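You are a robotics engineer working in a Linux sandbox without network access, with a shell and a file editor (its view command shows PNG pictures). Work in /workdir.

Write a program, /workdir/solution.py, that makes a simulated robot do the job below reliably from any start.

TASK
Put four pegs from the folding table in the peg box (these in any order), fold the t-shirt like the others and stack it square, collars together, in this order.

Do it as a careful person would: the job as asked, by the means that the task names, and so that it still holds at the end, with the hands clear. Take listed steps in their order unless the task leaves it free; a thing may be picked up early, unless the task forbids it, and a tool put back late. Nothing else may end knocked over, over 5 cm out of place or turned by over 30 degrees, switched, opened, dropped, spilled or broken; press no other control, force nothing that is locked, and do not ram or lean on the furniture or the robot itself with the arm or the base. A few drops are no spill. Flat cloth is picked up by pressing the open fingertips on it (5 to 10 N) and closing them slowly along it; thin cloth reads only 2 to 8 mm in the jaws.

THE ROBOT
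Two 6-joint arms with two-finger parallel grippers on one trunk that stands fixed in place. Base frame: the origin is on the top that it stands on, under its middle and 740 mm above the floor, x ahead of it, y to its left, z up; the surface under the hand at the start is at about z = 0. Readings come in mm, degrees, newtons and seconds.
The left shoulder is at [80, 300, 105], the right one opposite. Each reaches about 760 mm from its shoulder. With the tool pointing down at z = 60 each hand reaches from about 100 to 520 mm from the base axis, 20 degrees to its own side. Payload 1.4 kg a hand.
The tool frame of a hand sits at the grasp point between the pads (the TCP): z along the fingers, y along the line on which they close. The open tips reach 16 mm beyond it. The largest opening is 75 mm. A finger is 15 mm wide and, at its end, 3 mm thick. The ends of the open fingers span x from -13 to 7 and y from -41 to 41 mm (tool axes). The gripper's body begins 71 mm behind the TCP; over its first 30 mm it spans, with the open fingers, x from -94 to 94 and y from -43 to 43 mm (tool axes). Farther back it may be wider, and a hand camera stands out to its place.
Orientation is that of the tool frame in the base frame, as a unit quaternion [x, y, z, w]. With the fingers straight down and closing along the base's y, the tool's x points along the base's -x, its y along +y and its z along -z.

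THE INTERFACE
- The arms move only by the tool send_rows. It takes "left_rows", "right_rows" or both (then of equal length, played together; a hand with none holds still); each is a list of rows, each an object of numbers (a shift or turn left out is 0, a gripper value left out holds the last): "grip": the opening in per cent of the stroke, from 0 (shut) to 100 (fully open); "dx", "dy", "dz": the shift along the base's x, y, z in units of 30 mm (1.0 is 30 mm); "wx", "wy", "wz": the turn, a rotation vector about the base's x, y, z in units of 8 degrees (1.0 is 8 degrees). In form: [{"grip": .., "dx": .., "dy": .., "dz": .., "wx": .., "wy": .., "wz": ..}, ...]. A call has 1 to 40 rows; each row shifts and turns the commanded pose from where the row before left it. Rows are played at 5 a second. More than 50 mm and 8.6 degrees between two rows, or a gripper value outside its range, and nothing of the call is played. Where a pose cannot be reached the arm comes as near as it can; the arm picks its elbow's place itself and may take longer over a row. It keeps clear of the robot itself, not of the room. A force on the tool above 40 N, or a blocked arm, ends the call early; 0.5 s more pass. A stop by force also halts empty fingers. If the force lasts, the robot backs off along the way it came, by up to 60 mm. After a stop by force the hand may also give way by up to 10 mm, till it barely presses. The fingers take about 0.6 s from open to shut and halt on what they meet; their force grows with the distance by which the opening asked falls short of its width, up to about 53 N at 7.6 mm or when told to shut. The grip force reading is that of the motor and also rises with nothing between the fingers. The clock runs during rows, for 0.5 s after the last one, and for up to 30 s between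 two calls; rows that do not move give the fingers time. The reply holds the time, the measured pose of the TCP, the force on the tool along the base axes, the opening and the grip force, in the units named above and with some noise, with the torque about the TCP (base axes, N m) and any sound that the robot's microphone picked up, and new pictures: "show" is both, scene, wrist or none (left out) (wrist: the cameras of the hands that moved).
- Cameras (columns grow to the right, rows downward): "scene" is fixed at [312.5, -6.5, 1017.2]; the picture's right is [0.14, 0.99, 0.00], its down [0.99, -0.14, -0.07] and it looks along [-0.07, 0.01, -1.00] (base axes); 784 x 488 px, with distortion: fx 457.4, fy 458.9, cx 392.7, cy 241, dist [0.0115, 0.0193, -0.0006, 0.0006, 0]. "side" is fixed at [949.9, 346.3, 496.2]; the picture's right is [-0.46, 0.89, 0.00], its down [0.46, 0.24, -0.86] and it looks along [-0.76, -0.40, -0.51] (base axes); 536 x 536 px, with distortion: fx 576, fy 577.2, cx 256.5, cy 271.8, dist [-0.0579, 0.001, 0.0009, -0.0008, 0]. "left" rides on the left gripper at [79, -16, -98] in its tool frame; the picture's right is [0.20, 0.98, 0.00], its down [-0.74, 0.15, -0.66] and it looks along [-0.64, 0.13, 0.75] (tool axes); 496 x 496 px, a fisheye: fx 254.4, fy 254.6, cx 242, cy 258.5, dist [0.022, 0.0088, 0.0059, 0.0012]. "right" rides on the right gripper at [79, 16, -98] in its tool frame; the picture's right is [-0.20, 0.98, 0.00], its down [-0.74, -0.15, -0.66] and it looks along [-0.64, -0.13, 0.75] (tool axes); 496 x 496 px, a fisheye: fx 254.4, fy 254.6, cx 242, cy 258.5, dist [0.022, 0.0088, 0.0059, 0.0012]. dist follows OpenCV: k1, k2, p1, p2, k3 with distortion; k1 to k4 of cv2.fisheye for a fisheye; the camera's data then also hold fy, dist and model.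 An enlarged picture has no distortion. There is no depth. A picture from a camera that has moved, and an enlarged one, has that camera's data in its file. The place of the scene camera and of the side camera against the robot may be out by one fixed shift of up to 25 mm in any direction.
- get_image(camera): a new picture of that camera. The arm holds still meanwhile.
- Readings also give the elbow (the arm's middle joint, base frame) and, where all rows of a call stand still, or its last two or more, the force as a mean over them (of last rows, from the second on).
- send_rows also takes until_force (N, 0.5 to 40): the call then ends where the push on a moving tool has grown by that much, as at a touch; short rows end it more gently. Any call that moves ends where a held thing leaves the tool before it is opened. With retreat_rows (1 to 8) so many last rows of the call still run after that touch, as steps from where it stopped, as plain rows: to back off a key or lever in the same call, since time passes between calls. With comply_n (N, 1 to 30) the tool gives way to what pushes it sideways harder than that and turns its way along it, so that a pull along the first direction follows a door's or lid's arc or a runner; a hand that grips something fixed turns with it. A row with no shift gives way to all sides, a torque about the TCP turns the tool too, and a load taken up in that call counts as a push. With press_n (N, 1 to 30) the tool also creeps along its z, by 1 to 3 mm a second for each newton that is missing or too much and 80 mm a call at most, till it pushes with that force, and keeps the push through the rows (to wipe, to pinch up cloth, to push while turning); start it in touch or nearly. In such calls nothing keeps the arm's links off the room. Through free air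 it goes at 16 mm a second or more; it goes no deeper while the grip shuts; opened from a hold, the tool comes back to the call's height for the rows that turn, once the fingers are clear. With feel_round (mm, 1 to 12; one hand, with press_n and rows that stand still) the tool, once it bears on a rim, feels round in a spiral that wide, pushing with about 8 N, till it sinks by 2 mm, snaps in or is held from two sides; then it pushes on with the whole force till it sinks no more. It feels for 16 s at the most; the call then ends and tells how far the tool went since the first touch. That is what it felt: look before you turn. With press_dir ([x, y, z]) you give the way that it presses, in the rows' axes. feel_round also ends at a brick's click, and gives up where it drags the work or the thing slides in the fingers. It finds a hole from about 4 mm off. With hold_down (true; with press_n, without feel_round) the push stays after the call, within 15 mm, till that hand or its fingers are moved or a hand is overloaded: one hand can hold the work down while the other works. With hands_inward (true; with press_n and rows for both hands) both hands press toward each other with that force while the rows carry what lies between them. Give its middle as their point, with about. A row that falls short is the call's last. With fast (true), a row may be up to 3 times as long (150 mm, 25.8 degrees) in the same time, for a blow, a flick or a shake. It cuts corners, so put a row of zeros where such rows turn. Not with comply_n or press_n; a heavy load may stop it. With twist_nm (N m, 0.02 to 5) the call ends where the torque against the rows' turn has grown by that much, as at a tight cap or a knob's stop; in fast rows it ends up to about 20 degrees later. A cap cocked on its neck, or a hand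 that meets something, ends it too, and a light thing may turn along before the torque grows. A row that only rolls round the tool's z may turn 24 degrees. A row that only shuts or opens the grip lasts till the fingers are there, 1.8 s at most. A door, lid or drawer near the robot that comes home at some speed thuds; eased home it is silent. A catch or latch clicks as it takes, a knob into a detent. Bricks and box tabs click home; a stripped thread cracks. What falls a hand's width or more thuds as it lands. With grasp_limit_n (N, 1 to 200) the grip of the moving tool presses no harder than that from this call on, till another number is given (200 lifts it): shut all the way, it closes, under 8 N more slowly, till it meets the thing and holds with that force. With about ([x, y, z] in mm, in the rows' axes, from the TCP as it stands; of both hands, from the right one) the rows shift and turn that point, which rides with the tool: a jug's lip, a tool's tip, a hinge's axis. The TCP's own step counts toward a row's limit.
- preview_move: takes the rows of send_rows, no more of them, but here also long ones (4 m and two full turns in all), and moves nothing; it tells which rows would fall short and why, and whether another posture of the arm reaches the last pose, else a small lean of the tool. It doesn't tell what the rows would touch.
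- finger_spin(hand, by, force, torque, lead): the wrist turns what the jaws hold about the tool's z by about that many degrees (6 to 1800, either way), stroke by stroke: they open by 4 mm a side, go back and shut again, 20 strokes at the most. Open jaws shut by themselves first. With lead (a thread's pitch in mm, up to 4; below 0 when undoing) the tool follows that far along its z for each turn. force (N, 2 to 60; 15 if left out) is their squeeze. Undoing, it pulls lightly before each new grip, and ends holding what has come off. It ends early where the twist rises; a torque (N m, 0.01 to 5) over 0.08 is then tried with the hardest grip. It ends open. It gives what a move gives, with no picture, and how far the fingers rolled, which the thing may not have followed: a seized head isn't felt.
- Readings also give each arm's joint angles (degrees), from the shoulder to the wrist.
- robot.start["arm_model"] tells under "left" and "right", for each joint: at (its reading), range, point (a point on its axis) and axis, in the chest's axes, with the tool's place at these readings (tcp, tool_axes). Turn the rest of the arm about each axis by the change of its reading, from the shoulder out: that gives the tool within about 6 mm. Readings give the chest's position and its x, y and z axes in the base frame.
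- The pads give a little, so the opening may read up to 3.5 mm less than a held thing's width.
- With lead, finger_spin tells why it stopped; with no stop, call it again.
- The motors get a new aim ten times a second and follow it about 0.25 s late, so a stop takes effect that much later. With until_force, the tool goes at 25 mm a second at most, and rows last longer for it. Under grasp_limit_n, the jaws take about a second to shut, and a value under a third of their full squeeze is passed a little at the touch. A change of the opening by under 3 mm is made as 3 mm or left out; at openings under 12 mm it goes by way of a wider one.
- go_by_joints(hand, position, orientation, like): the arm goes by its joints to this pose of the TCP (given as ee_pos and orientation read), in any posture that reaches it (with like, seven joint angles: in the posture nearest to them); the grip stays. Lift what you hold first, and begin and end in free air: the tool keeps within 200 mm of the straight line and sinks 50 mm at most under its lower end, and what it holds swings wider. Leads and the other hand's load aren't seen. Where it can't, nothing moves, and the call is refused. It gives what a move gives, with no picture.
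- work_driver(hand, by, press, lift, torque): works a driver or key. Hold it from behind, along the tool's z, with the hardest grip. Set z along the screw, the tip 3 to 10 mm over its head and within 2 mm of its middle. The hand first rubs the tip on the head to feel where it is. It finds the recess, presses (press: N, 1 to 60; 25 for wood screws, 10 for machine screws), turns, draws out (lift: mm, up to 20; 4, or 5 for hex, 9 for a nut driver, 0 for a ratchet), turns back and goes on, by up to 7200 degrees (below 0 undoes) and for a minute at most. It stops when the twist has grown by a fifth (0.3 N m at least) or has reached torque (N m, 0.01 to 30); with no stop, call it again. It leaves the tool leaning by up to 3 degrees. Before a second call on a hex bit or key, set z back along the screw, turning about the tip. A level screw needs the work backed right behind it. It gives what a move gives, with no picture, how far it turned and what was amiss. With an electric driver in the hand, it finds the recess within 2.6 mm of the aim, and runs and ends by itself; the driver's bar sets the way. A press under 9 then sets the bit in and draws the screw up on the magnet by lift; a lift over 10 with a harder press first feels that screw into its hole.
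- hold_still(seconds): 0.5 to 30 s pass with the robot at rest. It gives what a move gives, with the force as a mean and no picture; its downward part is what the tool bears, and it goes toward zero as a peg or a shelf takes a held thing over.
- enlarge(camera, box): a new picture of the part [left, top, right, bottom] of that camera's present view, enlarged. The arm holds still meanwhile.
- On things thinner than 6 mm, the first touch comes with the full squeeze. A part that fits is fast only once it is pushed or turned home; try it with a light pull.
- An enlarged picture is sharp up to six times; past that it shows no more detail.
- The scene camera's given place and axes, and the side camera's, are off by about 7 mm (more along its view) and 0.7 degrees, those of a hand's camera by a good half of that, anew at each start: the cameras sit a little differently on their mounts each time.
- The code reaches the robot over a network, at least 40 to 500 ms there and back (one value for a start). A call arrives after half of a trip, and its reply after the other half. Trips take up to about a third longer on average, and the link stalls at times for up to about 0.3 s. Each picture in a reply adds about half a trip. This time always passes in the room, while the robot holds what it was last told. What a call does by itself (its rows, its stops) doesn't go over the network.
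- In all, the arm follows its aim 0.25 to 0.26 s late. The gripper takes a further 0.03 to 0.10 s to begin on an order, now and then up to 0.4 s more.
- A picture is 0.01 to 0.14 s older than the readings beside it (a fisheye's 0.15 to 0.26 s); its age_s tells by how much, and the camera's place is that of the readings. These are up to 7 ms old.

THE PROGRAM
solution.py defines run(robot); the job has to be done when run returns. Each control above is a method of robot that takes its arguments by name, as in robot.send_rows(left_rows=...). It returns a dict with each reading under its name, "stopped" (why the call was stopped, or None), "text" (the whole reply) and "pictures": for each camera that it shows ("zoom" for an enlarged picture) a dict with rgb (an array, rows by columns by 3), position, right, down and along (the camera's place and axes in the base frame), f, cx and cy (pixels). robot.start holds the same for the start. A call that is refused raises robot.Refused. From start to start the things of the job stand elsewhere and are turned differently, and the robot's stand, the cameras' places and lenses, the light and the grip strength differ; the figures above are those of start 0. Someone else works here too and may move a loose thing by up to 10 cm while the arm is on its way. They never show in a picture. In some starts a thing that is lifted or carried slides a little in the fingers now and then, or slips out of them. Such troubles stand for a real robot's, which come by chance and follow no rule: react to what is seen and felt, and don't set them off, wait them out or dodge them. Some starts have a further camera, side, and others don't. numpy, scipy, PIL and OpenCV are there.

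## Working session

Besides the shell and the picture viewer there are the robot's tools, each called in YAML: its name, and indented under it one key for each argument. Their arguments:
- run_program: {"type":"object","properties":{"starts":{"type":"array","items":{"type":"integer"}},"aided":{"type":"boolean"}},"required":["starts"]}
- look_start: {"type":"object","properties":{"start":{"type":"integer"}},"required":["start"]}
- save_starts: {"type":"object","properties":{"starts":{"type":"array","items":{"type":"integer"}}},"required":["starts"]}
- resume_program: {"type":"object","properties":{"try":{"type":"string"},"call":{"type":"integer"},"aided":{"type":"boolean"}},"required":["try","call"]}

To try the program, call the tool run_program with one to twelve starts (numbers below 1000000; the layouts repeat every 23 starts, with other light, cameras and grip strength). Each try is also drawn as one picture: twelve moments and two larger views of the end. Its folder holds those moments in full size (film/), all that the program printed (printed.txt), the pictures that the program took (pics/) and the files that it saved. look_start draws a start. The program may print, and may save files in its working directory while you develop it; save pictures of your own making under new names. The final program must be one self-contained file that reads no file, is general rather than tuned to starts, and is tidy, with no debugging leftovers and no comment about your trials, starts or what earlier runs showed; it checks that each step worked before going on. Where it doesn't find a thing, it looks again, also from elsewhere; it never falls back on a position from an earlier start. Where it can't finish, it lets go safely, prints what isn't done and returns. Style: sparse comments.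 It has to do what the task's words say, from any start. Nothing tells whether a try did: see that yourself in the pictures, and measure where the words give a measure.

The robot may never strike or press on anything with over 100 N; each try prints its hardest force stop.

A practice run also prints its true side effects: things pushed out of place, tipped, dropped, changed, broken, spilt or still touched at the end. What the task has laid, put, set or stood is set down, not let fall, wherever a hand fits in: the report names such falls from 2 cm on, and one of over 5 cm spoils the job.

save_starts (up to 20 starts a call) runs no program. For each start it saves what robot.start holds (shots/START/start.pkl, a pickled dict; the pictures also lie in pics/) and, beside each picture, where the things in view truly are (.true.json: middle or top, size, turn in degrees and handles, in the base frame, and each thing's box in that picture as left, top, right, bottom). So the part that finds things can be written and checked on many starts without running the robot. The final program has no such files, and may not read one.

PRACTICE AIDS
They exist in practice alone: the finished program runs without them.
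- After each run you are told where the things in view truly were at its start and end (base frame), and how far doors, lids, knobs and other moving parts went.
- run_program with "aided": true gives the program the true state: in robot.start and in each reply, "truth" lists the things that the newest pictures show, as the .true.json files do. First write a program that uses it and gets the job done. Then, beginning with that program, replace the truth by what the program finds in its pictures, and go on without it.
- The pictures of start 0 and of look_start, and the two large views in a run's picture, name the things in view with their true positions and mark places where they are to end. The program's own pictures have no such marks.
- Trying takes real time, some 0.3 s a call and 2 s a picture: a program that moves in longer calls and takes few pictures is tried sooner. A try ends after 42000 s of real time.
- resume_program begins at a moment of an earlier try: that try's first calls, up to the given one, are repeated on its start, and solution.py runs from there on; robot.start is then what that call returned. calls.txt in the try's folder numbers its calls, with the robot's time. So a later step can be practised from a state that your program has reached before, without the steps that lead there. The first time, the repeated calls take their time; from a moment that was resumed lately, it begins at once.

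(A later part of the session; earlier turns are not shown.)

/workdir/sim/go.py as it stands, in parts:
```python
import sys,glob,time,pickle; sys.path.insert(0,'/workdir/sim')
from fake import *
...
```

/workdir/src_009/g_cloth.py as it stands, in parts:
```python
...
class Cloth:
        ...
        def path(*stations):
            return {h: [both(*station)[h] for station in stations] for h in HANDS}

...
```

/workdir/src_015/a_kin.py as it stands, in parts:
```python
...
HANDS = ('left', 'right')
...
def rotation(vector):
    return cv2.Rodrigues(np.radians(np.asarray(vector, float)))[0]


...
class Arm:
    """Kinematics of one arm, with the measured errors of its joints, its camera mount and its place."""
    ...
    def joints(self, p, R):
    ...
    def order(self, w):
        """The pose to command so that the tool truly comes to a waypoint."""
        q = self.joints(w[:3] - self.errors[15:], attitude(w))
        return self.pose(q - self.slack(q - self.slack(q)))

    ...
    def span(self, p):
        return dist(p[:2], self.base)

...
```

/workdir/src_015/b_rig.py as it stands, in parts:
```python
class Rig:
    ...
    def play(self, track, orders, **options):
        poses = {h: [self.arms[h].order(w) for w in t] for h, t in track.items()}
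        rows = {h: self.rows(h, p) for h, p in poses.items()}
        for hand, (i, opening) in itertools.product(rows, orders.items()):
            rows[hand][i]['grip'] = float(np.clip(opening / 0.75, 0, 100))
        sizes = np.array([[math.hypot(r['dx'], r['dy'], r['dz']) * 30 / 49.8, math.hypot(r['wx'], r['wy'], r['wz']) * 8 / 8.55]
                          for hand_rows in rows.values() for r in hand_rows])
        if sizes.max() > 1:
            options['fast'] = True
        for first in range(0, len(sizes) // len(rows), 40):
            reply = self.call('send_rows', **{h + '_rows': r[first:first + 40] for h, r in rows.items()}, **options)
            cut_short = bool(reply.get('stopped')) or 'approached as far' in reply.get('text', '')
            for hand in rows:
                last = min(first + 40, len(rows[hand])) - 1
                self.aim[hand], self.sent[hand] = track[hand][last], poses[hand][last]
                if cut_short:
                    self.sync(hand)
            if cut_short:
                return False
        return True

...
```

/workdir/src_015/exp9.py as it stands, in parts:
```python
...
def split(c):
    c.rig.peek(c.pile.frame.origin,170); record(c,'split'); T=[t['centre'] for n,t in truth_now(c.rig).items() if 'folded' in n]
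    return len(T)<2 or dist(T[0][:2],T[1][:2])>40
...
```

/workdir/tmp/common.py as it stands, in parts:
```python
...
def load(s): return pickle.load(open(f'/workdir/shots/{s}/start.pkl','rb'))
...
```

run_program:
  starts: [4,8,10,11,19,22,0,2,7,13,18,20]
  aided: true

```text
start 4: the program ran to its end; ended at 446 s after 243 calls; force stops 0; side effects: tee pile was pushed out of place; picture: runs/016_start4/film.png
truly, at the start (base frame, mm): peg middle [287.0, -275.0, 8.0], turned 127.0 degrees; peg box inside top [248.0, 8.0, 5.0], turned 121.0 degrees; peg middle [490.0, -218.0, 8.0], turned -20.0 degrees; peg middle [422.0, 99.0, 8.0], turned -76.0 degrees; peg middle [391.0, -265.0, 8.0], turned -149.0 degrees; blue t-shirt middle [465.0, -107.0, 33.0], its own corners (two of the hem, then the upper outer ends) [[474.0, -125.0, 21.0], [479.0, -104.0, 1.0], [405.0, -90.0, 1.0], [569.0, -79.0, 7.0]], the middle of its top edge [467.0, -44.0, 1.0], 20% lying open; peg box middle [248.0, 8.0, 20.0], turned 121.0 degrees; folded yellow t-shirt middle [681.0, -121.0, 31.0], turned -20.0 degrees; folded red t-shirt middle [689.0, -115.0, 10.0], turned -23.0 degrees
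truly, at the end (base frame, mm): peg middle [36.0, 108.0, 13.0], turned -1.0 degrees; peg box inside top [34.0, 130.0, 5.0], turned 179.0 degrees; peg middle [35.0, 151.0, 13.0], turned -2.0 degrees; peg middle [16.0, 132.0, 29.0], turned -128.0 degrees; peg middle [48.0, 126.0, 29.0], turned 47.0 degrees; blue t-shirt middle [193.0, -26.0, 29.0], its own corners (two of the hem, then the upper outer ends) [[239.0, -27.0, 9.0], [207.0, -13.0, 1.0], [161.0, -14.0, 1.0], [224.0, 75.0, 3.0]], the middle of its top edge [152.0, 22.0, 14.0], 19% lying open; folded yellow t-shirt middle [678.0, -123.0, 31.0], turned -20.0 degrees; folded red t-shirt middle [655.0, -28.0, 10.0], turned 16.0 degrees

start 8: the program ran to its end; ended at 515 s after 288 calls; force stops 0; side effects: tee pile was pushed out of place; picture: runs/016_start8/film.png
truly, at the start (base frame, mm): peg middle [180.0, -117.0, 8.0], turned -127.0 degrees; peg box inside top [182.0, 40.0, 5.0], turned 23.0 degrees; peg middle [229.0, 241.0, 8.0], turned -106.0 degrees; peg middle [304.0, -251.0, 8.0], turned -21.0 degrees; peg middle [537.0, -281.0, 8.0], turned -81.0 degrees; blue t-shirt middle [489.0, -122.0, 32.0], its own corners (two of the hem, then the upper outer ends) [[498.0, -139.0, 21.0], [502.0, -118.0, 1.0], [427.0, -108.0, 1.0], [591.0, -90.0, 7.0]], the middle of its top edge [487.0, -60.0, 1.0], 19% lying open; peg box middle [182.0, 40.0, 20.0], turned 23.0 degrees; folded yellow t-shirt middle [710.0, -77.0, 31.0], turned -30.0 degrees; folded red t-shirt middle [717.0, -73.0, 10.0], turned -33.0 degrees
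truly, at the end (base frame, mm): peg middle [37.0, 106.0, 13.0], turned -179.0 degrees; peg box inside top [37.0, 121.0, 5.0], turned 0.0 degrees; peg middle [32.0, 141.0, 13.0], turned -180.0 degrees; peg middle [13.0, 120.0, 29.0], turned 46.0 degrees; peg middle [56.0, 126.0, 29.0], turned -133.0 degrees; blue t-shirt middle [176.0, -2.0, 28.0], its own corners (two of the hem, then the upper outer ends) [[232.0, -1.0, 2.0], [185.0, -10.0, 1.0], [107.0, 8.0, 1.0], [267.0, 43.0, 6.0]], the middle of its top edge [148.0, 46.0, 12.0], 20% lying open; folded yellow t-shirt middle [710.0, -79.0, 10.0], turned -18.0 degrees; folded red t-shirt middle [804.0, -298.0, -13.0], turned 16.0 degrees

start 10: the program ran to its end; ended at 575 s after 292 calls; force stops 0; side effects: tee pile was pushed out of place; picture: runs/016_start10/film.png
truly, at the start (base frame, mm): peg middle [106.0, 19.0, 8.0], turned 172.0 degrees; peg box inside top [266.0, 156.0, 5.0], turned 75.0 degrees; peg middle [524.0, -296.0, 8.0], turned -22.0 degrees; peg middle [170.0, -230.0, 8.0], turned 175.0 degrees; peg middle [276.0, -232.0, 8.0], turned -116.0 degrees; blue t-shirt middle [452.0, -53.0, 32.0], its own corners (two of the hem, then the upper outer ends) [[454.0, -72.0, 21.0], [467.0, -55.0, 1.0], [403.0, -14.0, 1.0], [559.0, -66.0, 7.0]], the middle of its top edge [477.0, 5.0, 1.0], 20% lying open; peg box middle [266.0, 156.0, 20.0], turned 75.0 degrees; folded yellow t-shirt middle [706.0, -101.0, 31.0], turned -12.0 degrees; folded red t-shirt middle [719.0, -93.0, 10.0], turned -15.0 degrees
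truly, at the end (base frame, mm): peg middle [40.0, 102.0, 13.0], turned 178.0 degrees; peg box inside top [36.0, 121.0, 5.0], turned 0.0 degrees; peg middle [41.0, 143.0, 13.0], turned -178.0 degrees; peg middle [21.0, 124.0, 29.0], turned -132.0 degrees; peg middle [55.0, 123.0, 29.0], turned 47.0 degrees; blue t-shirt middle [222.0, 12.0, 28.0], its own corners (two of the hem, then the upper outer ends) [[203.0, 78.0, 2.0], [211.0, 55.0, 2.0], [196.0, -6.0, 1.0], [150.0, -37.0, 19.0]], the middle of its top edge [173.0, 19.0, 15.0], 17% lying open; folded yellow t-shirt middle [715.0, -88.0, 29.0], turned -8.0 degrees; folded red t-shirt middle [706.0, 33.0, 10.0], turned 6.0 degrees

start 11: the program ran to its end; ended at 463 s after 218 calls; force stops 0; side effects: tee pile was pushed out of place; picture: runs/016_start11/film.png
truly, at the start (base frame, mm): peg middle [513.0, -254.0, 8.0], turned 125.0 degrees; peg box inside top [275.0, -20.0, 5.0], turned 93.0 degrees; peg middle [390.0, 167.0, 8.0], turned -151.0 degrees; peg middle [142.0, 140.0, 8.0], turned -156.0 degrees; peg middle [181.0, -95.0, 8.0], turned -81.0 degrees; blue t-shirt middle [458.0, -80.0, 32.0], its own corners (two of the hem, then the upper outer ends) [[472.0, -94.0, 21.0], [470.0, -72.0, 1.0], [395.0, -84.0, 1.0], [547.0, -20.0, 7.0]], the middle of its top edge [439.0, -21.0, 1.0], 19% lying open; peg box middle [275.0, -20.0, 20.0], turned 93.0 degrees; folded yellow t-shirt middle [691.0, -65.0, 31.0], turned -14.0 degrees; folded red t-shirt middle [702.0, -57.0, 10.0], turned -17.0 degrees
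truly, at the end (base frame, mm): peg middle [27.0, -139.0, 13.0], turned 1.0 degrees; peg box inside top [28.0, -116.0, 5.0], turned 180.0 degrees; peg middle [29.0, -100.0, 13.0], turned -1.0 degrees; peg middle [13.0, -116.0, 29.0], turned -132.0 degrees; peg middle [45.0, -118.0, 29.0], turned -132.0 degrees; blue t-shirt middle [174.0, -21.0, 29.0], its own corners (two of the hem, then the upper outer ends) [[173.0, -44.0, 48.0], [168.0, -1.0, 5.0], [147.0, -5.0, 1.0], [217.0, 53.0, 1.0]], the middle of its top edge [170.0, 5.0, 8.0], 17% lying open

start 19: the program ran to its end; ended at 576 s after 352 calls; force stops 0; side effects: tee pile tipped; tee pile on the floor; tee pile was pushed out of place; tee pile was pushed out of place; picture: runs/016_start19/film.png
truly, at the start (base frame, mm): peg middle [143.0, -108.0, 8.0], turned 178.0 degrees; peg box inside top [147.0, 118.0, 5.0], turned -162.0 degrees; peg middle [314.0, -187.0, 8.0], turned 67.0 degrees; peg middle [453.0, 156.0, 8.0], turned -123.0 degrees; peg middle [116.0, -190.0, 8.0], turned -109.0 degrees; blue t-shirt middle [460.0, -86.0, 32.0], its own corners (two of the hem, then the upper outer ends) [[474.0, -100.0, 21.0], [472.0, -79.0, 1.0], [397.0, -88.0, 1.0], [550.0, -29.0, 7.0]], the middle of its top edge [443.0, -26.0, 1.0], 20% lying open; peg box middle [147.0, 118.0, 20.0], turned -162.0 degrees; folded yellow t-shirt middle [720.0, -133.0, 31.0], turned 11.0 degrees; folded red t-shirt middle [719.0, -119.0, 10.0], turned 9.0 degrees
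truly, at the end (base frame, mm): peg middle [39.0, 93.0, 13.0], turned -180.0 degrees; peg box inside top [39.0, 121.0, 5.0], turned -179.0 degrees; peg middle [39.0, 141.0, 13.0], turned -178.0 degrees; peg middle [19.0, 121.0, 29.0], turned -119.0 degrees; peg middle [54.0, 127.0, 29.0], turned 49.0 degrees; blue t-shirt middle [172.0, -30.0, 34.0], its own corners (two of the hem, then the upper outer ends) [[186.0, -64.0, 59.0], [187.0, -6.0, 1.0], [130.0, -26.0, 1.0], [195.0, 6.0, 26.0]], the middle of its top edge [157.0, 42.0, 9.0], 16% lying open; folded yellow t-shirt middle [779.0, -111.0, 10.0], turned 27.0 degrees

start 22: the program ran to its end; ended at 437 s after 232 calls; force stops 0; side effects: tee pile was pushed out of place; picture: runs/016_start22/film.png
truly, at the start (base frame, mm): peg middle [191.0, -172.0, 8.0], turned -173.0 degrees; peg box inside top [352.0, 116.0, 5.0], turned 68.0 degrees; peg middle [428.0, -258.0, 8.0], turned 67.0 degrees; peg middle [146.0, -58.0, 8.0], turned -62.0 degrees; peg middle [240.0, -12.0, 8.0], turned 116.0 degrees; blue t-shirt middle [447.0, -51.0, 32.0], its own corners (two of the hem, then the upper outer ends) [[461.0, -65.0, 21.0], [459.0, -44.0, 1.0], [384.0, -55.0, 1.0], [536.0, 8.0, 7.0]], the middle of its top edge [428.0, 8.0, 1.0], 19% lying open; peg box middle [352.0, 116.0, 20.0], turned 68.0 degrees; folded yellow t-shirt middle [681.0, -71.0, 31.0], turned 29.0 degrees; folded red t-shirt middle [686.0, -59.0, 10.0], turned 26.0 degrees
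truly, at the end (base frame, mm): peg middle [39.0, 104.0, 13.0], turned 1.0 degrees; peg box inside top [36.0, 123.0, 5.0], turned 0.0 degrees; peg middle [36.0, 144.0, 13.0], turned 178.0 degrees; peg middle [16.0, 119.0, 29.0], turned 49.0 degrees; peg middle [55.0, 124.0, 29.0], turned 46.0 degrees; blue t-shirt middle [227.0, 38.0, 29.0], its own corners (two of the hem, then the upper outer ends) [[216.0, 25.0, 41.0], [251.0, 55.0, 2.0], [282.0, 53.0, 1.0], [191.0, 3.0, 1.0]], the middle of its top edge [241.0, 11.0, 4.0], 18% lying open

start 0: the program ran to its end; ended at 332 s after 271 calls; force stops 0; side effects: none; picture: runs/016_start0/film.png
truly, at the start (base frame, mm): peg middle [189.0, 29.0, 8.0], turned 142.0 degrees; peg box inside top [347.0, -200.0, 5.0], turned 114.0 degrees; peg middle [554.0, -69.0, 8.0], turned -40.0 degrees; peg middle [578.0, 158.0, 8.0], turned -72.0 degrees; peg middle [144.0, -233.0, 8.0], turned -85.0 degrees; blue t-shirt middle [329.0, 135.0, 32.0], its own corners (two of the hem, then the upper outer ends) [[345.0, 146.0, 21.0], [324.0, 149.0, 1.0], [315.0, 74.0, 1.0], [295.0, 238.0, 7.0]], the middle of its top edge [266.0, 134.0, 1.0], 19% lying open; folded yellow t-shirt middle [452.0, 347.0, 31.0], turned 84.0 degrees; folded red t-shirt middle [442.0, 361.0, 10.0], turned 81.0 degrees; peg box middle [347.0, -200.0, 20.0], turned 114.0 degrees
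truly, at the end (base frame, mm): peg middle [34.0, -138.0, 13.0], turned 2.0 degrees; peg box inside top [37.0, -119.0, 5.0], turned -179.0 degrees; peg middle [40.0, -98.0, 13.0], turned -179.0 degrees; peg middle [22.0, -117.0, 29.0], turned 49.0 degrees; peg middle [53.0, -118.0, 29.0], turned -131.0 degrees; blue t-shirt middle [202.0, -6.0, 33.0], its own corners (two of the hem, then the upper outer ends) [[150.0, 25.0, 29.0], [182.0, 61.0, 1.0], [211.0, 3.0, 1.0], [103.0, -18.0, 4.0]], the middle of its top edge [155.0, -51.0, 16.0], 13% lying open; folded red t-shirt middle [440.0, 351.0, 10.0], turned 90.0 degrees

start 2: the program ran to its end; ended at 293 s after 177 calls; force stops 0; side effects: none; picture: runs/016_start2/film.png
truly, at the start (base frame, mm): peg middle [596.0, 15.0, 8.0], turned -105.0 degrees; peg box inside top [157.0, -148.0, 5.0], turned 161.0 degrees; peg middle [453.0, -97.0, 8.0], turned 24.0 degrees; peg middle [353.0, -66.0, 8.0], turned 59.0 degrees; peg middle [515.0, -178.0, 8.0], turned 97.0 degrees; blue t-shirt middle [387.0, 179.0, 32.0], its own corners (two of the hem, then the upper outer ends) [[401.0, 193.0, 21.0], [380.0, 191.0, 1.0], [391.0, 116.0, 1.0], [327.0, 268.0, 7.0]], the middle of its top edge [328.0, 160.0, 1.0], 19% lying open; folded yellow t-shirt middle [491.0, 451.0, 31.0], turned 87.0 degrees; folded red t-shirt middle [482.0, 463.0, 10.0], turned 84.0 degrees; peg box middle [157.0, -148.0, 20.0], turned 161.0 degrees
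truly, at the end (base frame, mm): peg middle [38.0, -144.0, 13.0], turned -1.0 degrees; peg box inside top [37.0, -121.0, 5.0], turned -180.0 degrees; peg middle [29.0, -99.0, 13.0], turned 2.0 degrees; peg middle [18.0, -121.0, 29.0], turned 51.0 degrees; peg middle [61.0, -128.0, 26.0], turned -134.0 degrees; blue t-shirt middle [208.0, 1.0, 30.0], its own corners (two of the hem, then the upper outer ends) [[211.0, 5.0, 38.0], [171.0, 40.0, 1.0], [203.0, 2.0, 1.0], [126.0, -43.0, 15.0]], the middle of its top edge [153.0, -42.0, 11.0], 15% lying open; folded red t-shirt middle [474.0, 467.0, 10.0], turned 79.0 degrees; folded yellow t-shirt middle [490.0, 455.0, 31.0], turned 86.0 degrees

start 7: the program ran to its end; ended at 273 s after 166 calls; force stops 0; side effects: rush chair was pushed out of place; picture: runs/016_start7/film.png
truly, at the start (base frame, mm): peg middle [214.0, -38.0, 8.0], turned -163.0 degrees; peg box inside top [325.0, -224.0, 5.0], turned -10.0 degrees; peg middle [546.0, 54.0, 8.0], turned -114.0 degrees; peg middle [175.0, -221.0, 8.0], turned 77.0 degrees; peg middle [485.0, -95.0, 8.0], turned -164.0 degrees; blue t-shirt middle [358.0, 107.0, 32.0], its own corners (two of the hem, then the upper outer ends) [[374.0, 118.0, 21.0], [353.0, 120.0, 1.0], [347.0, 45.0, 1.0], [319.0, 207.0, 7.0]], the middle of its top edge [296.0, 101.0, 1.0], 20% lying open; peg box middle [325.0, -224.0, 20.0], turned -10.0 degrees; folded yellow t-shirt middle [416.0, 447.0, 31.0], turned 90.0 degrees; folded red t-shirt middle [405.0, 455.0, 10.0], turned 88.0 degrees
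truly, at the end (base frame, mm): peg middle [38.0, -144.0, 13.0], turned 1.0 degrees; peg box inside top [36.0, -121.0, 5.0], turned 1.0 degrees; peg middle [34.0, -102.0, 13.0], turned -178.0 degrees; peg middle [19.0, -121.0, 29.0], turned -133.0 degrees; peg middle [53.0, -124.0, 29.0], turned -133.0 degrees; blue t-shirt middle [201.0, -14.0, 31.0], its own corners (two of the hem, then the upper outer ends) [[180.0, -7.0, 33.0], [215.0, 58.0, 1.0], [217.0, -1.0, 1.0], [119.0, 0.0, 1.0]], the middle of its top edge [162.0, -36.0, 16.0], 15% lying open; folded yellow t-shirt middle [419.0, 440.0, 31.0], turned 96.0 degrees; folded red t-shirt middle [403.0, 440.0, 10.0], turned 94.0 degrees

start 13: the program ran to its end; ended at 297 s after 219 calls; force stops 1, the hardest at 40 N; side effects: none; picture: runs/016_start13/film.png
truly, at the start (base frame, mm): peg middle [561.0, 28.0, 8.0], turned -163.0 degrees; peg box inside top [453.0, -420.0, 5.0], turned 73.0 degrees; peg middle [218.0, -246.0, 8.0], turned 29.0 degrees; peg middle [251.0, -353.0, 8.0], turned -21.0 degrees; peg middle [149.0, -409.0, 8.0], turned 160.0 degrees; blue t-shirt middle [420.0, -86.0, 32.0], its own corners (two of the hem, then the upper outer ends) [[438.0, -80.0, 21.0], [419.0, -72.0, 1.0], [393.0, -143.0, 1.0], [410.0, 20.0, 7.0]], the middle of its top edge [358.0, -74.0, 1.0], 20% lying open; folded yellow t-shirt middle [367.0, 257.0, 31.0], turned 86.0 degrees; folded red t-shirt middle [357.0, 269.0, 10.0], turned 83.0 degrees; peg box middle [453.0, -420.0, 20.0], turned 73.0 degrees
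truly, at the end (base frame, mm): peg middle [32.0, -85.0, 13.0], turned 179.0 degrees; peg box inside top [37.0, -111.0, 5.0], turned 0.0 degrees; peg middle [36.0, -119.0, 13.0], turned 0.0 degrees; peg middle [61.0, -148.0, 13.0], turned 0.0 degrees; peg middle [19.0, -105.0, 29.0], turned 45.0 degrees; blue t-shirt middle [200.0, -6.0, 30.0], its own corners (two of the hem, then the upper outer ends) [[195.0, 24.0, 22.0], [192.0, 68.0, 7.0], [207.0, 56.0, 1.0], [149.0, 44.0, 1.0]], the middle of its top edge [157.0, -58.0, 2.0], 16% lying open

start 18: the program ran to its end; ended at 464 s after 240 calls; force stops 0; side effects: none; picture: runs/016_start18/film.png
truly, at the start (base frame, mm): peg middle [258.0, -232.0, 8.0], turned -55.0 degrees; peg box inside top [398.0, -243.0, 5.0], turned 11.0 degrees; peg middle [179.0, -170.0, 8.0], turned -61.0 degrees; peg middle [447.0, 170.0, 8.0], turned -54.0 degrees; peg middle [418.0, -62.0, 8.0], turned -117.0 degrees; blue t-shirt middle [267.0, 164.0, 32.0], its own corners (two of the hem, then the upper outer ends) [[279.0, 179.0, 21.0], [258.0, 176.0, 1.0], [274.0, 102.0, 1.0], [202.0, 250.0, 7.0]], the middle of its top edge [208.0, 142.0, 1.0], 20% lying open; peg box middle [398.0, -243.0, 20.0], turned 11.0 degrees; folded yellow t-shirt middle [314.0, 374.0, 31.0], turned 92.0 degrees; folded red t-shirt middle [302.0, 381.0, 10.0], turned 90.0 degrees
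truly, at the end (base frame, mm): peg middle [40.0, -98.0, 13.0], turned -1.0 degrees; peg box inside top [40.0, -120.0, 5.0], turned 1.0 degrees; peg middle [36.0, -135.0, 13.0], turned -178.0 degrees; peg middle [58.0, -118.0, 29.0], turned -126.0 degrees; peg middle [22.0, -121.0, 29.0], turned 48.0 degrees; blue t-shirt middle [220.0, 11.0, 28.0], its own corners (two of the hem, then the upper outer ends) [[168.0, 58.0, 15.0], [196.0, 67.0, 2.0], [229.0, -39.0, 1.0], [128.0, 10.0, 14.0]], the middle of its top edge [169.0, -6.0, 14.0], 17% lying open; folded yellow t-shirt middle [323.0, 366.0, 31.0], turned 102.0 degrees; folded red t-shirt middle [315.0, 356.0, 10.0], turned 94.0 degrees

start 20: the program ran to its end; ended at 268 s after 159 calls; force stops 0; side effects: none; picture: runs/016_start20/film.png
truly, at the start (base frame, mm): peg middle [172.0, -129.0, 8.0], turned 119.0 degrees; peg box inside top [385.0, -177.0, 5.0], turned -160.0 degrees; peg middle [151.0, -249.0, 8.0], turned 154.0 degrees; peg middle [436.0, -35.0, 8.0], turned -152.0 degrees; peg middle [481.0, 128.0, 8.0], turned -119.0 degrees; blue t-shirt middle [264.0, 95.0, 32.0], its own corners (two of the hem, then the upper outer ends) [[281.0, 104.0, 21.0], [260.0, 108.0, 1.0], [250.0, 33.0, 1.0], [232.0, 197.0, 7.0]], the middle of its top edge [202.0, 94.0, 1.0], 19% lying open; folded yellow t-shirt middle [363.0, 375.0, 31.0], turned 79.0 degrees; folded red t-shirt middle [355.0, 389.0, 10.0], turned 77.0 degrees; peg box middle [385.0, -177.0, 20.0], turned -160.0 degrees
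truly, at the end (base frame, mm): peg middle [39.0, -138.0, 13.0], turned -179.0 degrees; peg box inside top [41.0, -117.0, 5.0], turned -179.0 degrees; peg middle [44.0, -92.0, 13.0], turned -1.0 degrees; peg middle [18.0, -111.0, 13.0], turned -179.0 degrees; peg middle [63.0, -125.0, 29.0], turned -132.0 degrees; blue t-shirt middle [199.0, -17.0, 29.0], its own corners (two of the hem, then the upper outer ends) [[181.0, 22.0, 21.0], [226.0, 57.0, 1.0], [193.0, -71.0, 1.0], [127.0, 26.0, 1.0]], the middle of its top edge [151.0, -24.0, 13.0], 17% lying open; folded yellow t-shirt middle [360.0, 373.0, 31.0], turned 77.0 degrees; folded red t-shirt middle [356.0, 364.0, 10.0], turned 68.0 degrees
```

```bash
cd /workdir && for s in 4 8 22 11; do echo "== $s"; grep -E "^(push |floor|pushed|RESULT|TRUTH|FAILED|Trace)" runs/016_start$s/log.txt | head -16| cut -c1-230; done
```

```text
== 4
TRUTH [[682.0, -125.1], -107.95] [['y', [681.0, -121.0, 31.0], -110.0], ['r', [689.0, -115.0, 10.0], -113.0]]
push right 180.0 15.0 12.35 95.0 [[682.0, -125.1], -107.95] [[676.6, -30.3], -95.6] [685.7, -258.7, 20.5, -55.8, 36.1, 21.2] [706.9, -159.8, 19.4, -47.4, 41.0, 28.6]
floor -5.31
pushed [-0.3, 1.2, -1.5]
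TRUTH [[687.5, -61.0], -89.22] [['y', [687.0, -53.0, 31.0], -91.0], ['r', [697.0, -47.0, 10.0], -95.0]]
push right 180.0 15.0 -12.35 95.0 [[687.5, -61.0], -89.22] [[671.6, 32.7], -101.57] [694.4, -185.7, 21.8, -79.4, 34.1, 26.4] [654.1, -92.8, 22.2, -70.4, 27.6, 28.0]
floor -1.92
pushed [7.1, 0.2, 12.1]
TRUTH [[686.9, 15.4], -98.32] [['y', [682.0, 16.0, 31.0], -100.0], ['r', [696.0, -24.0, 10.0], -97.0]]
push left 0.0 -15.0 18.85 145.0 [[686.9, 15.4], -98.32] [[652.1, -125.3], -79.47] [708.2, 137.9, 19.2, 45.6, 40.7, -31.0] [636.4, 1.4, 20.4, 32.3, 30.2, -33.6]
floor -2.87
pushed [-1.0, -3.3, -5.2]
TRUTH [[665.2, -105.0], -69.6] []
push right 180.0 15.0 -14.3 55.0 [[665.2, -105.0], -69.6] [[639.1, -56.6], -83.9] [693.0, -226.9, 18.7, -52.8, 37.4, 39.1] [640.1, -184.4, 20.3, -48.0, 25.6, 41.0]
floor -6.03
pushed [-0.1, 5.0, 3.2]
== 8
TRUTH [[710.5, -80.8], -118.53] [['y', [710.0, -77.0, 31.0], -120.0], ['r', [717.0, -73.0, 10.0], -123.0]]
push right 180.0 15.0 18.85 145.0 [[710.5, -80.8], -118.53] [[720.9, 63.8], -99.68] [691.4, -217.3, 20.2, 128.0, 31.6, 32.8] [743.2, -71.7, 16.7, 139.0, 39.0, 45.9]
floor -3.23
pushed [1.9, -0.0, -5.1]
TRUTH [[726.9, 38.2], -90.11] [['y', [729.0, 39.0, 31.0], -92.0], ['r', [742.0, 42.0, 10.0], -96.0]]
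push left 0.0 -15.0 12.35 95.0 [[726.9, 38.2], -90.11] [[712.2, -55.6], -77.76] [730.1, 163.8, 18.1, 48.2, 48.9, -30.2] [690.8, 70.9, 19.1, 39.7, 41.8, -33.4]
floor -7.55
pushed [5.3, 4.6, -0.4]
TRUTH [[724.1, -31.8], -79.54] [['y', [720.0, -29.0, 31.0], -81.0], ['r', [724.0, -23.0, 10.0], -85.0]]
push right 180.0 15.0 -24.7 95.0 [[724.1, -31.8], -79.54] [[702.6, 60.7], -104.24] [729.7, -156.7, 17.8, -47.6, 50.1, 31.5] [659.3, -60.5, 19.7, -37.9, 37.4, 32.5]
floor -3.74
pushed [1.2, 0.4, 4.1]
TRUTH [[703.2, 38.8], -100.32] [['y', [705.0, 41.0, 31.0], -102.0], ['r', [717.0, 41.0, 10.0], -106.0]]
push left 0.0 -15.0 14.3 55.0 [[703.2, 38.8], -100.32] [[686.0, -13.5], -86.02] [709.9, 163.6, 21.9, -72.2, 40.4, -29.2] [665.0, 111.7, 23.0, -77.7, 30.0, -29.1]
floor -7.17
pushed [0.9, -6.1, -5.1]
== 22
TRUTH [[680.3, -70.8], -59.71] []
push right 180.0 -15.0 -18.85 145.0 [[680.3, -70.8], -59.71] [[665.5, 73.5], -78.56] [688.4, -206.6, 18.8, -50.9, 36.7, 38.9] [634.8, -62.3, 19.7, -36.9, 20.6, 46.1]
floor -4.7
pushed [4.0, 2.5, 11.3]
TRUTH [[658.5, 48.1], -87.3] []
push left 0.0 -15.0 0.0 145.0 [[658.5, 48.1], -87.3] [[627.6, -93.6], -87.3] [678.7, 173.4, 22.9, 78.0, 25.4, -25.2] [648.3, 32.8, 22.3, 65.2, 23.6, -30.5]
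floor -3.7
pushed [4.3, -7.4, 12.8]
TRUTH [[643.4, -85.4], -92.85] []
push right 180.0 15.0 18.85 145.0 [[643.4, -85.4], -92.85] [[590.1, 49.4], -74.0] [681.2, -211.5, 22.4, -81.5, 30.7, 24.4] [665.4, -57.4, 21.9, -67.8, 26.9, 32.5]
floor -3.73
pushed [-0.1, 1.7, 1.2]
TRUTH [[610.9, 42.0], -79.66] []
push left 0.0 -15.0 7.15 55.0 [[610.9, 42.0], -79.66] [[609.9, -13.0], -72.51] [597.9, 166.0, 24.0, -44.4, 18.1, -23.4] [582.8, 108.8, 24.0, -50.5, 15.4, -22.6]
floor -4.19
pushed [13.3, -1.2, 18.7]
== 11
TRUTH [[686.6, -65.1], -102.39] []
push left 0.0 0.0 12.35 95.0 [[686.6, -65.1], -102.39] [[676.3, -159.5], -90.04] [685.2, 61.9, 18.3, 38.8, 42.3, -37.6] [650.0, -32.8, 18.3, 30.3, 39.1, -42.3]
floor -8.46
pushed [-2.2, -2.1, -4.2]
TRUTH [[686.0, -150.3], -84.01] []
push right 180.0 15.0 -18.85 145.0 [[686.0, -150.3], -84.01] [[656.9, -8.2], -102.86] [701.6, -271.2, 22.3, 33.0, 42.9, 22.2] [636.5, -132.2, 23.3, 46.6, 28.4, 26.6]
floor -3.4
pushed [7.9, 1.4, 10.3]
TRUTH [[680.0, -29.1], -101.26] []
push left 0.0 -15.0 24.7 95.0 [[680.0, -29.1], -101.26] [[657.2, -121.3], -76.56] [687.8, 95.3, 18.4, 41.6, 43.5, -35.4] [616.7, -0.6, 20.4, 31.3, 31.0, -33.8]
floor -8.01
pushed [-0.4, -2.2, 1.7]
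TRUTH [[669.2, -92.3], -74.89] []
push right 180.0 15.0 -18.85 145.0 [[669.2, -92.3], -74.89] [[618.0, 43.3], -93.74] [703.6, -208.7, 22.3, 68.5, 39.3, 25.9] [618.3, -81.6, 23.8, 81.8, 19.9, 27.4]
floor -4.05
pushed [10.6, 11.3, 14.8]
```

View /workdir/runs/016_start4/film.png

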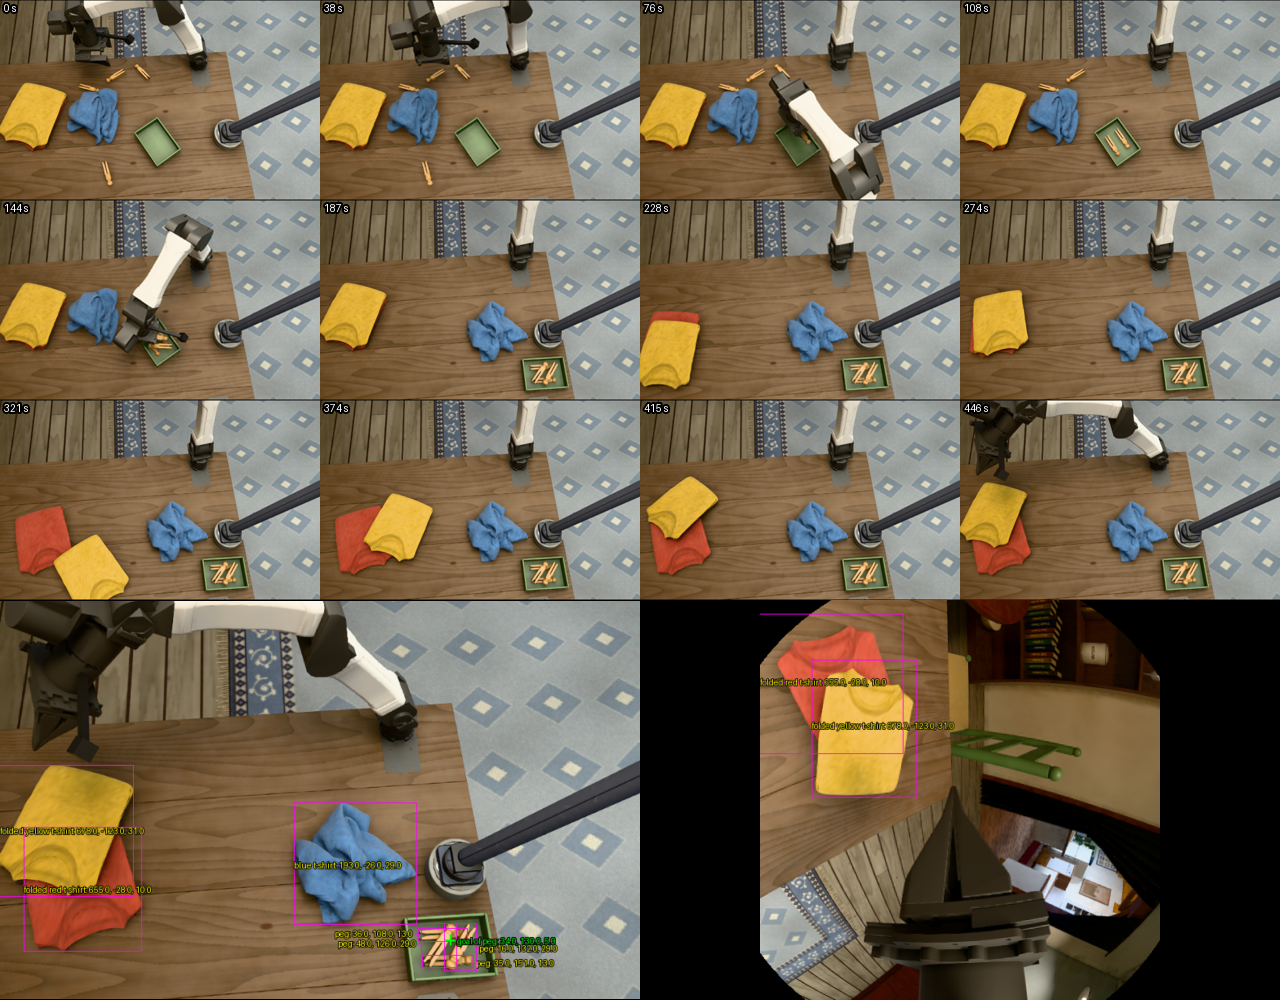

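```bash
cd /workdir && cat > tmp/fric.py <<'EOF'
import sys,glob,pickle; sys.path.insert(0,'/workdir/sim')
from go import *
D=[]
for f in sorted(glob.glob('/workdir/runs/016_start*/log.pkl')):
    start,L=pickle.load(open(f,'rb')); s=int(f.split('start')[1].split('/')[0])
    for e in L:
        if e[0]!='send_rows' or e[2].get('stopped'): continue
        for h in HANDS:
            rows=e[1].get(h+'_rows')
            if not rows: continue
            arm=Arm(h); arm.errors=e[2]['errors'][h]; aim=e[2]['aim'][h]
            if aim[2]<60: continue
            p,Rm=arm.order(aim); q=[arm.joints(p,Rm)]; rest=0
            for r in rows[::-1]:
                d=np.array([r['dx'],r['dy'],r['dz']])*30; w=np.array([r['wx'],r['wy'],r['wz']])*8
                p=p-d; Rm=rotation(-w)@Rm; q.append(arm.joints(p,Rm))
            q=np.array(q); qr=arm.joints(*e[2]['reading'][h])
            # play operator: net motion since the last reversal, capped
            st=np.zeros(6)
            for a,b in zip(q[::-1],q[::-1][1:]): st=np.clip(st+(b-a),-2,2)
            moved_=np.abs(q[0]-q[-1])
            last=next((q[i]-q[i+1] for i in range(len(q)-1) if np.abs(q[i]-q[i+1]).max()>1e-3),np.zeros(6))
            D.append((s,h=='left',*(qr-q[0]),*st,*q[0],*last,np.abs(q[0]-q[1]).max()<1e-3,arm.span(aim)))
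D=np.array(D,float); np.save('/workdir/tmp/fric.npy',D)
for j in range(6):
    e=D[:,2+j]; st=D[:,8+j]
    print(j,' '.join(f"[{a},{b}] {np.median(e[(st>=a)&(st<=b)]):5.2f}±{np.std(e[(st>=a)&(st<=b)&(np.abs(e)<5)]):.2f} n{((st>=a)&(st<=b)).sum()}" for a,b in((-2,-1.9),(-1.9,-.5),(-.5,.5),(.5,1.9),(1.9,2))))
for s in np.unique(D[:,0])[:6]:
  for h in(0,1):
    m=(D[:,0]==s)&(D[:,1]==h)
    print(int(s),h,[ (round(np.median(D[m&(D[:,8+j]<-1.9),2+j]),2),round(np.median(D[m&(D[:,8+j]>1.9),2+j]),2)) for j in range(5)])
EOF
python3 tmp/fric.py 2>&1 | sed 's/np.float64//g'
```

```text
numpy/_core/_methods.py:222: RuntimeWarning: Degrees of freedom <= 0 for slice
  ret = _var(a, axis=axis, dtype=dtype, out=out, ddof=ddof,
numpy/_core/_methods.py:180: RuntimeWarning: invalid value encountered in divide
  arrmean = um.true_divide(arrmean, div, out=arrmean,
numpy/_core/_methods.py:214: RuntimeWarning: invalid value encountered in scalar divide
  ret = ret.dtype.type(ret / rcount)
numpy/_core/fromnumeric.py:3860: RuntimeWarning: Mean of empty slice.
  return _methods._mean(a, axis=axis, dtype=dtype,
numpy/_core/_methods.py:144: RuntimeWarning: invalid value encountered in scalar divide
  ret = ret.dtype.type(ret / rcount)
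0 [-2,-1.9] -29.43±0.80 n227 [-1.9,-0.5] 110.60±0.23 n29 [-0.5,0.5]  0.12±0.35 n338 [0.5,1.9]  0.58±0.47 n44 [1.9,2] 35.94±nan n460
1 [-2,-1.9]  0.10±2.44 n866 [-1.9,-0.5]  6.38±1.80 n48 [-0.5,0.5]  0.98±0.72 n63 [0.5,1.9]  2.08±0.85 n99 [1.9,2]  7.20±0.34 n22
2 [-2,-1.9] -25.38±0.91 n40 [-1.9,-0.5] -3.65±1.71 n6 [-0.5,0.5] -1.50±0.00 n1 [0.5,1.9]   nan±nan n0 [1.9,2]  5.45±2.71 n1051
3 [-2,-1.9] -4.95±2.82 n955 [-1.9,-0.5] 10.78±2.08 n26 [-0.5,0.5] 15.74±2.77 n19 [0.5,1.9] 15.85±1.10 n28 [1.9,2] 12.00±1.86 n70
4 [-2,-1.9] -3.36±2.54 n250 [-1.9,-0.5] -0.39±0.85 n88 [-0.5,0.5]  0.02±0.44 n303 [0.5,1.9] -3.74±1.17 n76 [1.9,2]  0.64±2.04 n381
5 [-2,-1.9] -41.34±1.13 n199 [-1.9,-0.5] -1.22±1.09 n161 [-0.5,0.5]  0.09±0.43 n261 [0.5,1.9]  0.70±1.48 n62 [1.9,2] 32.72±1.60 n415
0 0 [((-29.6), (-36.95)), ((-0.54), (nan)), ((-18.11), (4.62)), ((-5.08), (19.36)), ((0.44), (0.01))]
0 1 [((-64.15), (47.68)), ((-0.77), (nan)), ((-25.93), (7.05)), ((-3.53), (1.58)), ((0.81), (0.39))]
2 0 [((-30.88), (-48.99)), ((7.74), (5.58)), ((-18.13), (3.52)), ((-4.55), (12.67)), ((0.24), (0.21))]
2 1 [((-59.08), (48.27)), ((-1.45), (nan)), ((-25.35), (6.13)), ((-2.75), (-0.06)), ((0.3), (0.29))]
4 0 [((-17.86), (-81.34)), ((1.32), (7.09)), ((-18.46), (5.73)), ((-6.82), (26.71)), ((0.22), (0.57))]
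4 1 [((-16.87), (42.21)), ((-0.48), (nan)), ((-25.45), (8.0)), ((-4.62), (2.65)), ((-3.64), (0.4))]
7 0 [((-31.61), (42.09)), ((1.12), (8.08)), ((-10.73), (3.97)), ((-5.33), (18.87)), ((0.38), (0.31))]
7 1 [((-37.55), (46.08)), ((-1.46), (nan)), ((-26.36), (5.58)), ((-1.25), (-0.29)), ((0.57), (0.25))]
8 0 [((-11.0), (41.53)), ((2.53), (7.31)), ((-10.32), (4.3)), ((-6.95), (20.58)), ((-5.19), (4.45))]
8 1 [((-10.16), (-26.63)), ((5.14), (nan)), ((-25.49), (7.98)), ((-9.42), (8.12)), ((-4.33), (4.84))]
10 0 [((-11.03), (41.83)), ((0.57), (3.27)), ((-11.01), (5.13)), ((-7.42), (24.93)), ((-4.22), (4.56))]
10 1 [((-11.26), (48.15)), ((4.64), (nan)), ((-26.67), (5.52)), ((-7.78), (15.27)), ((-4.18), (9.23))]
```

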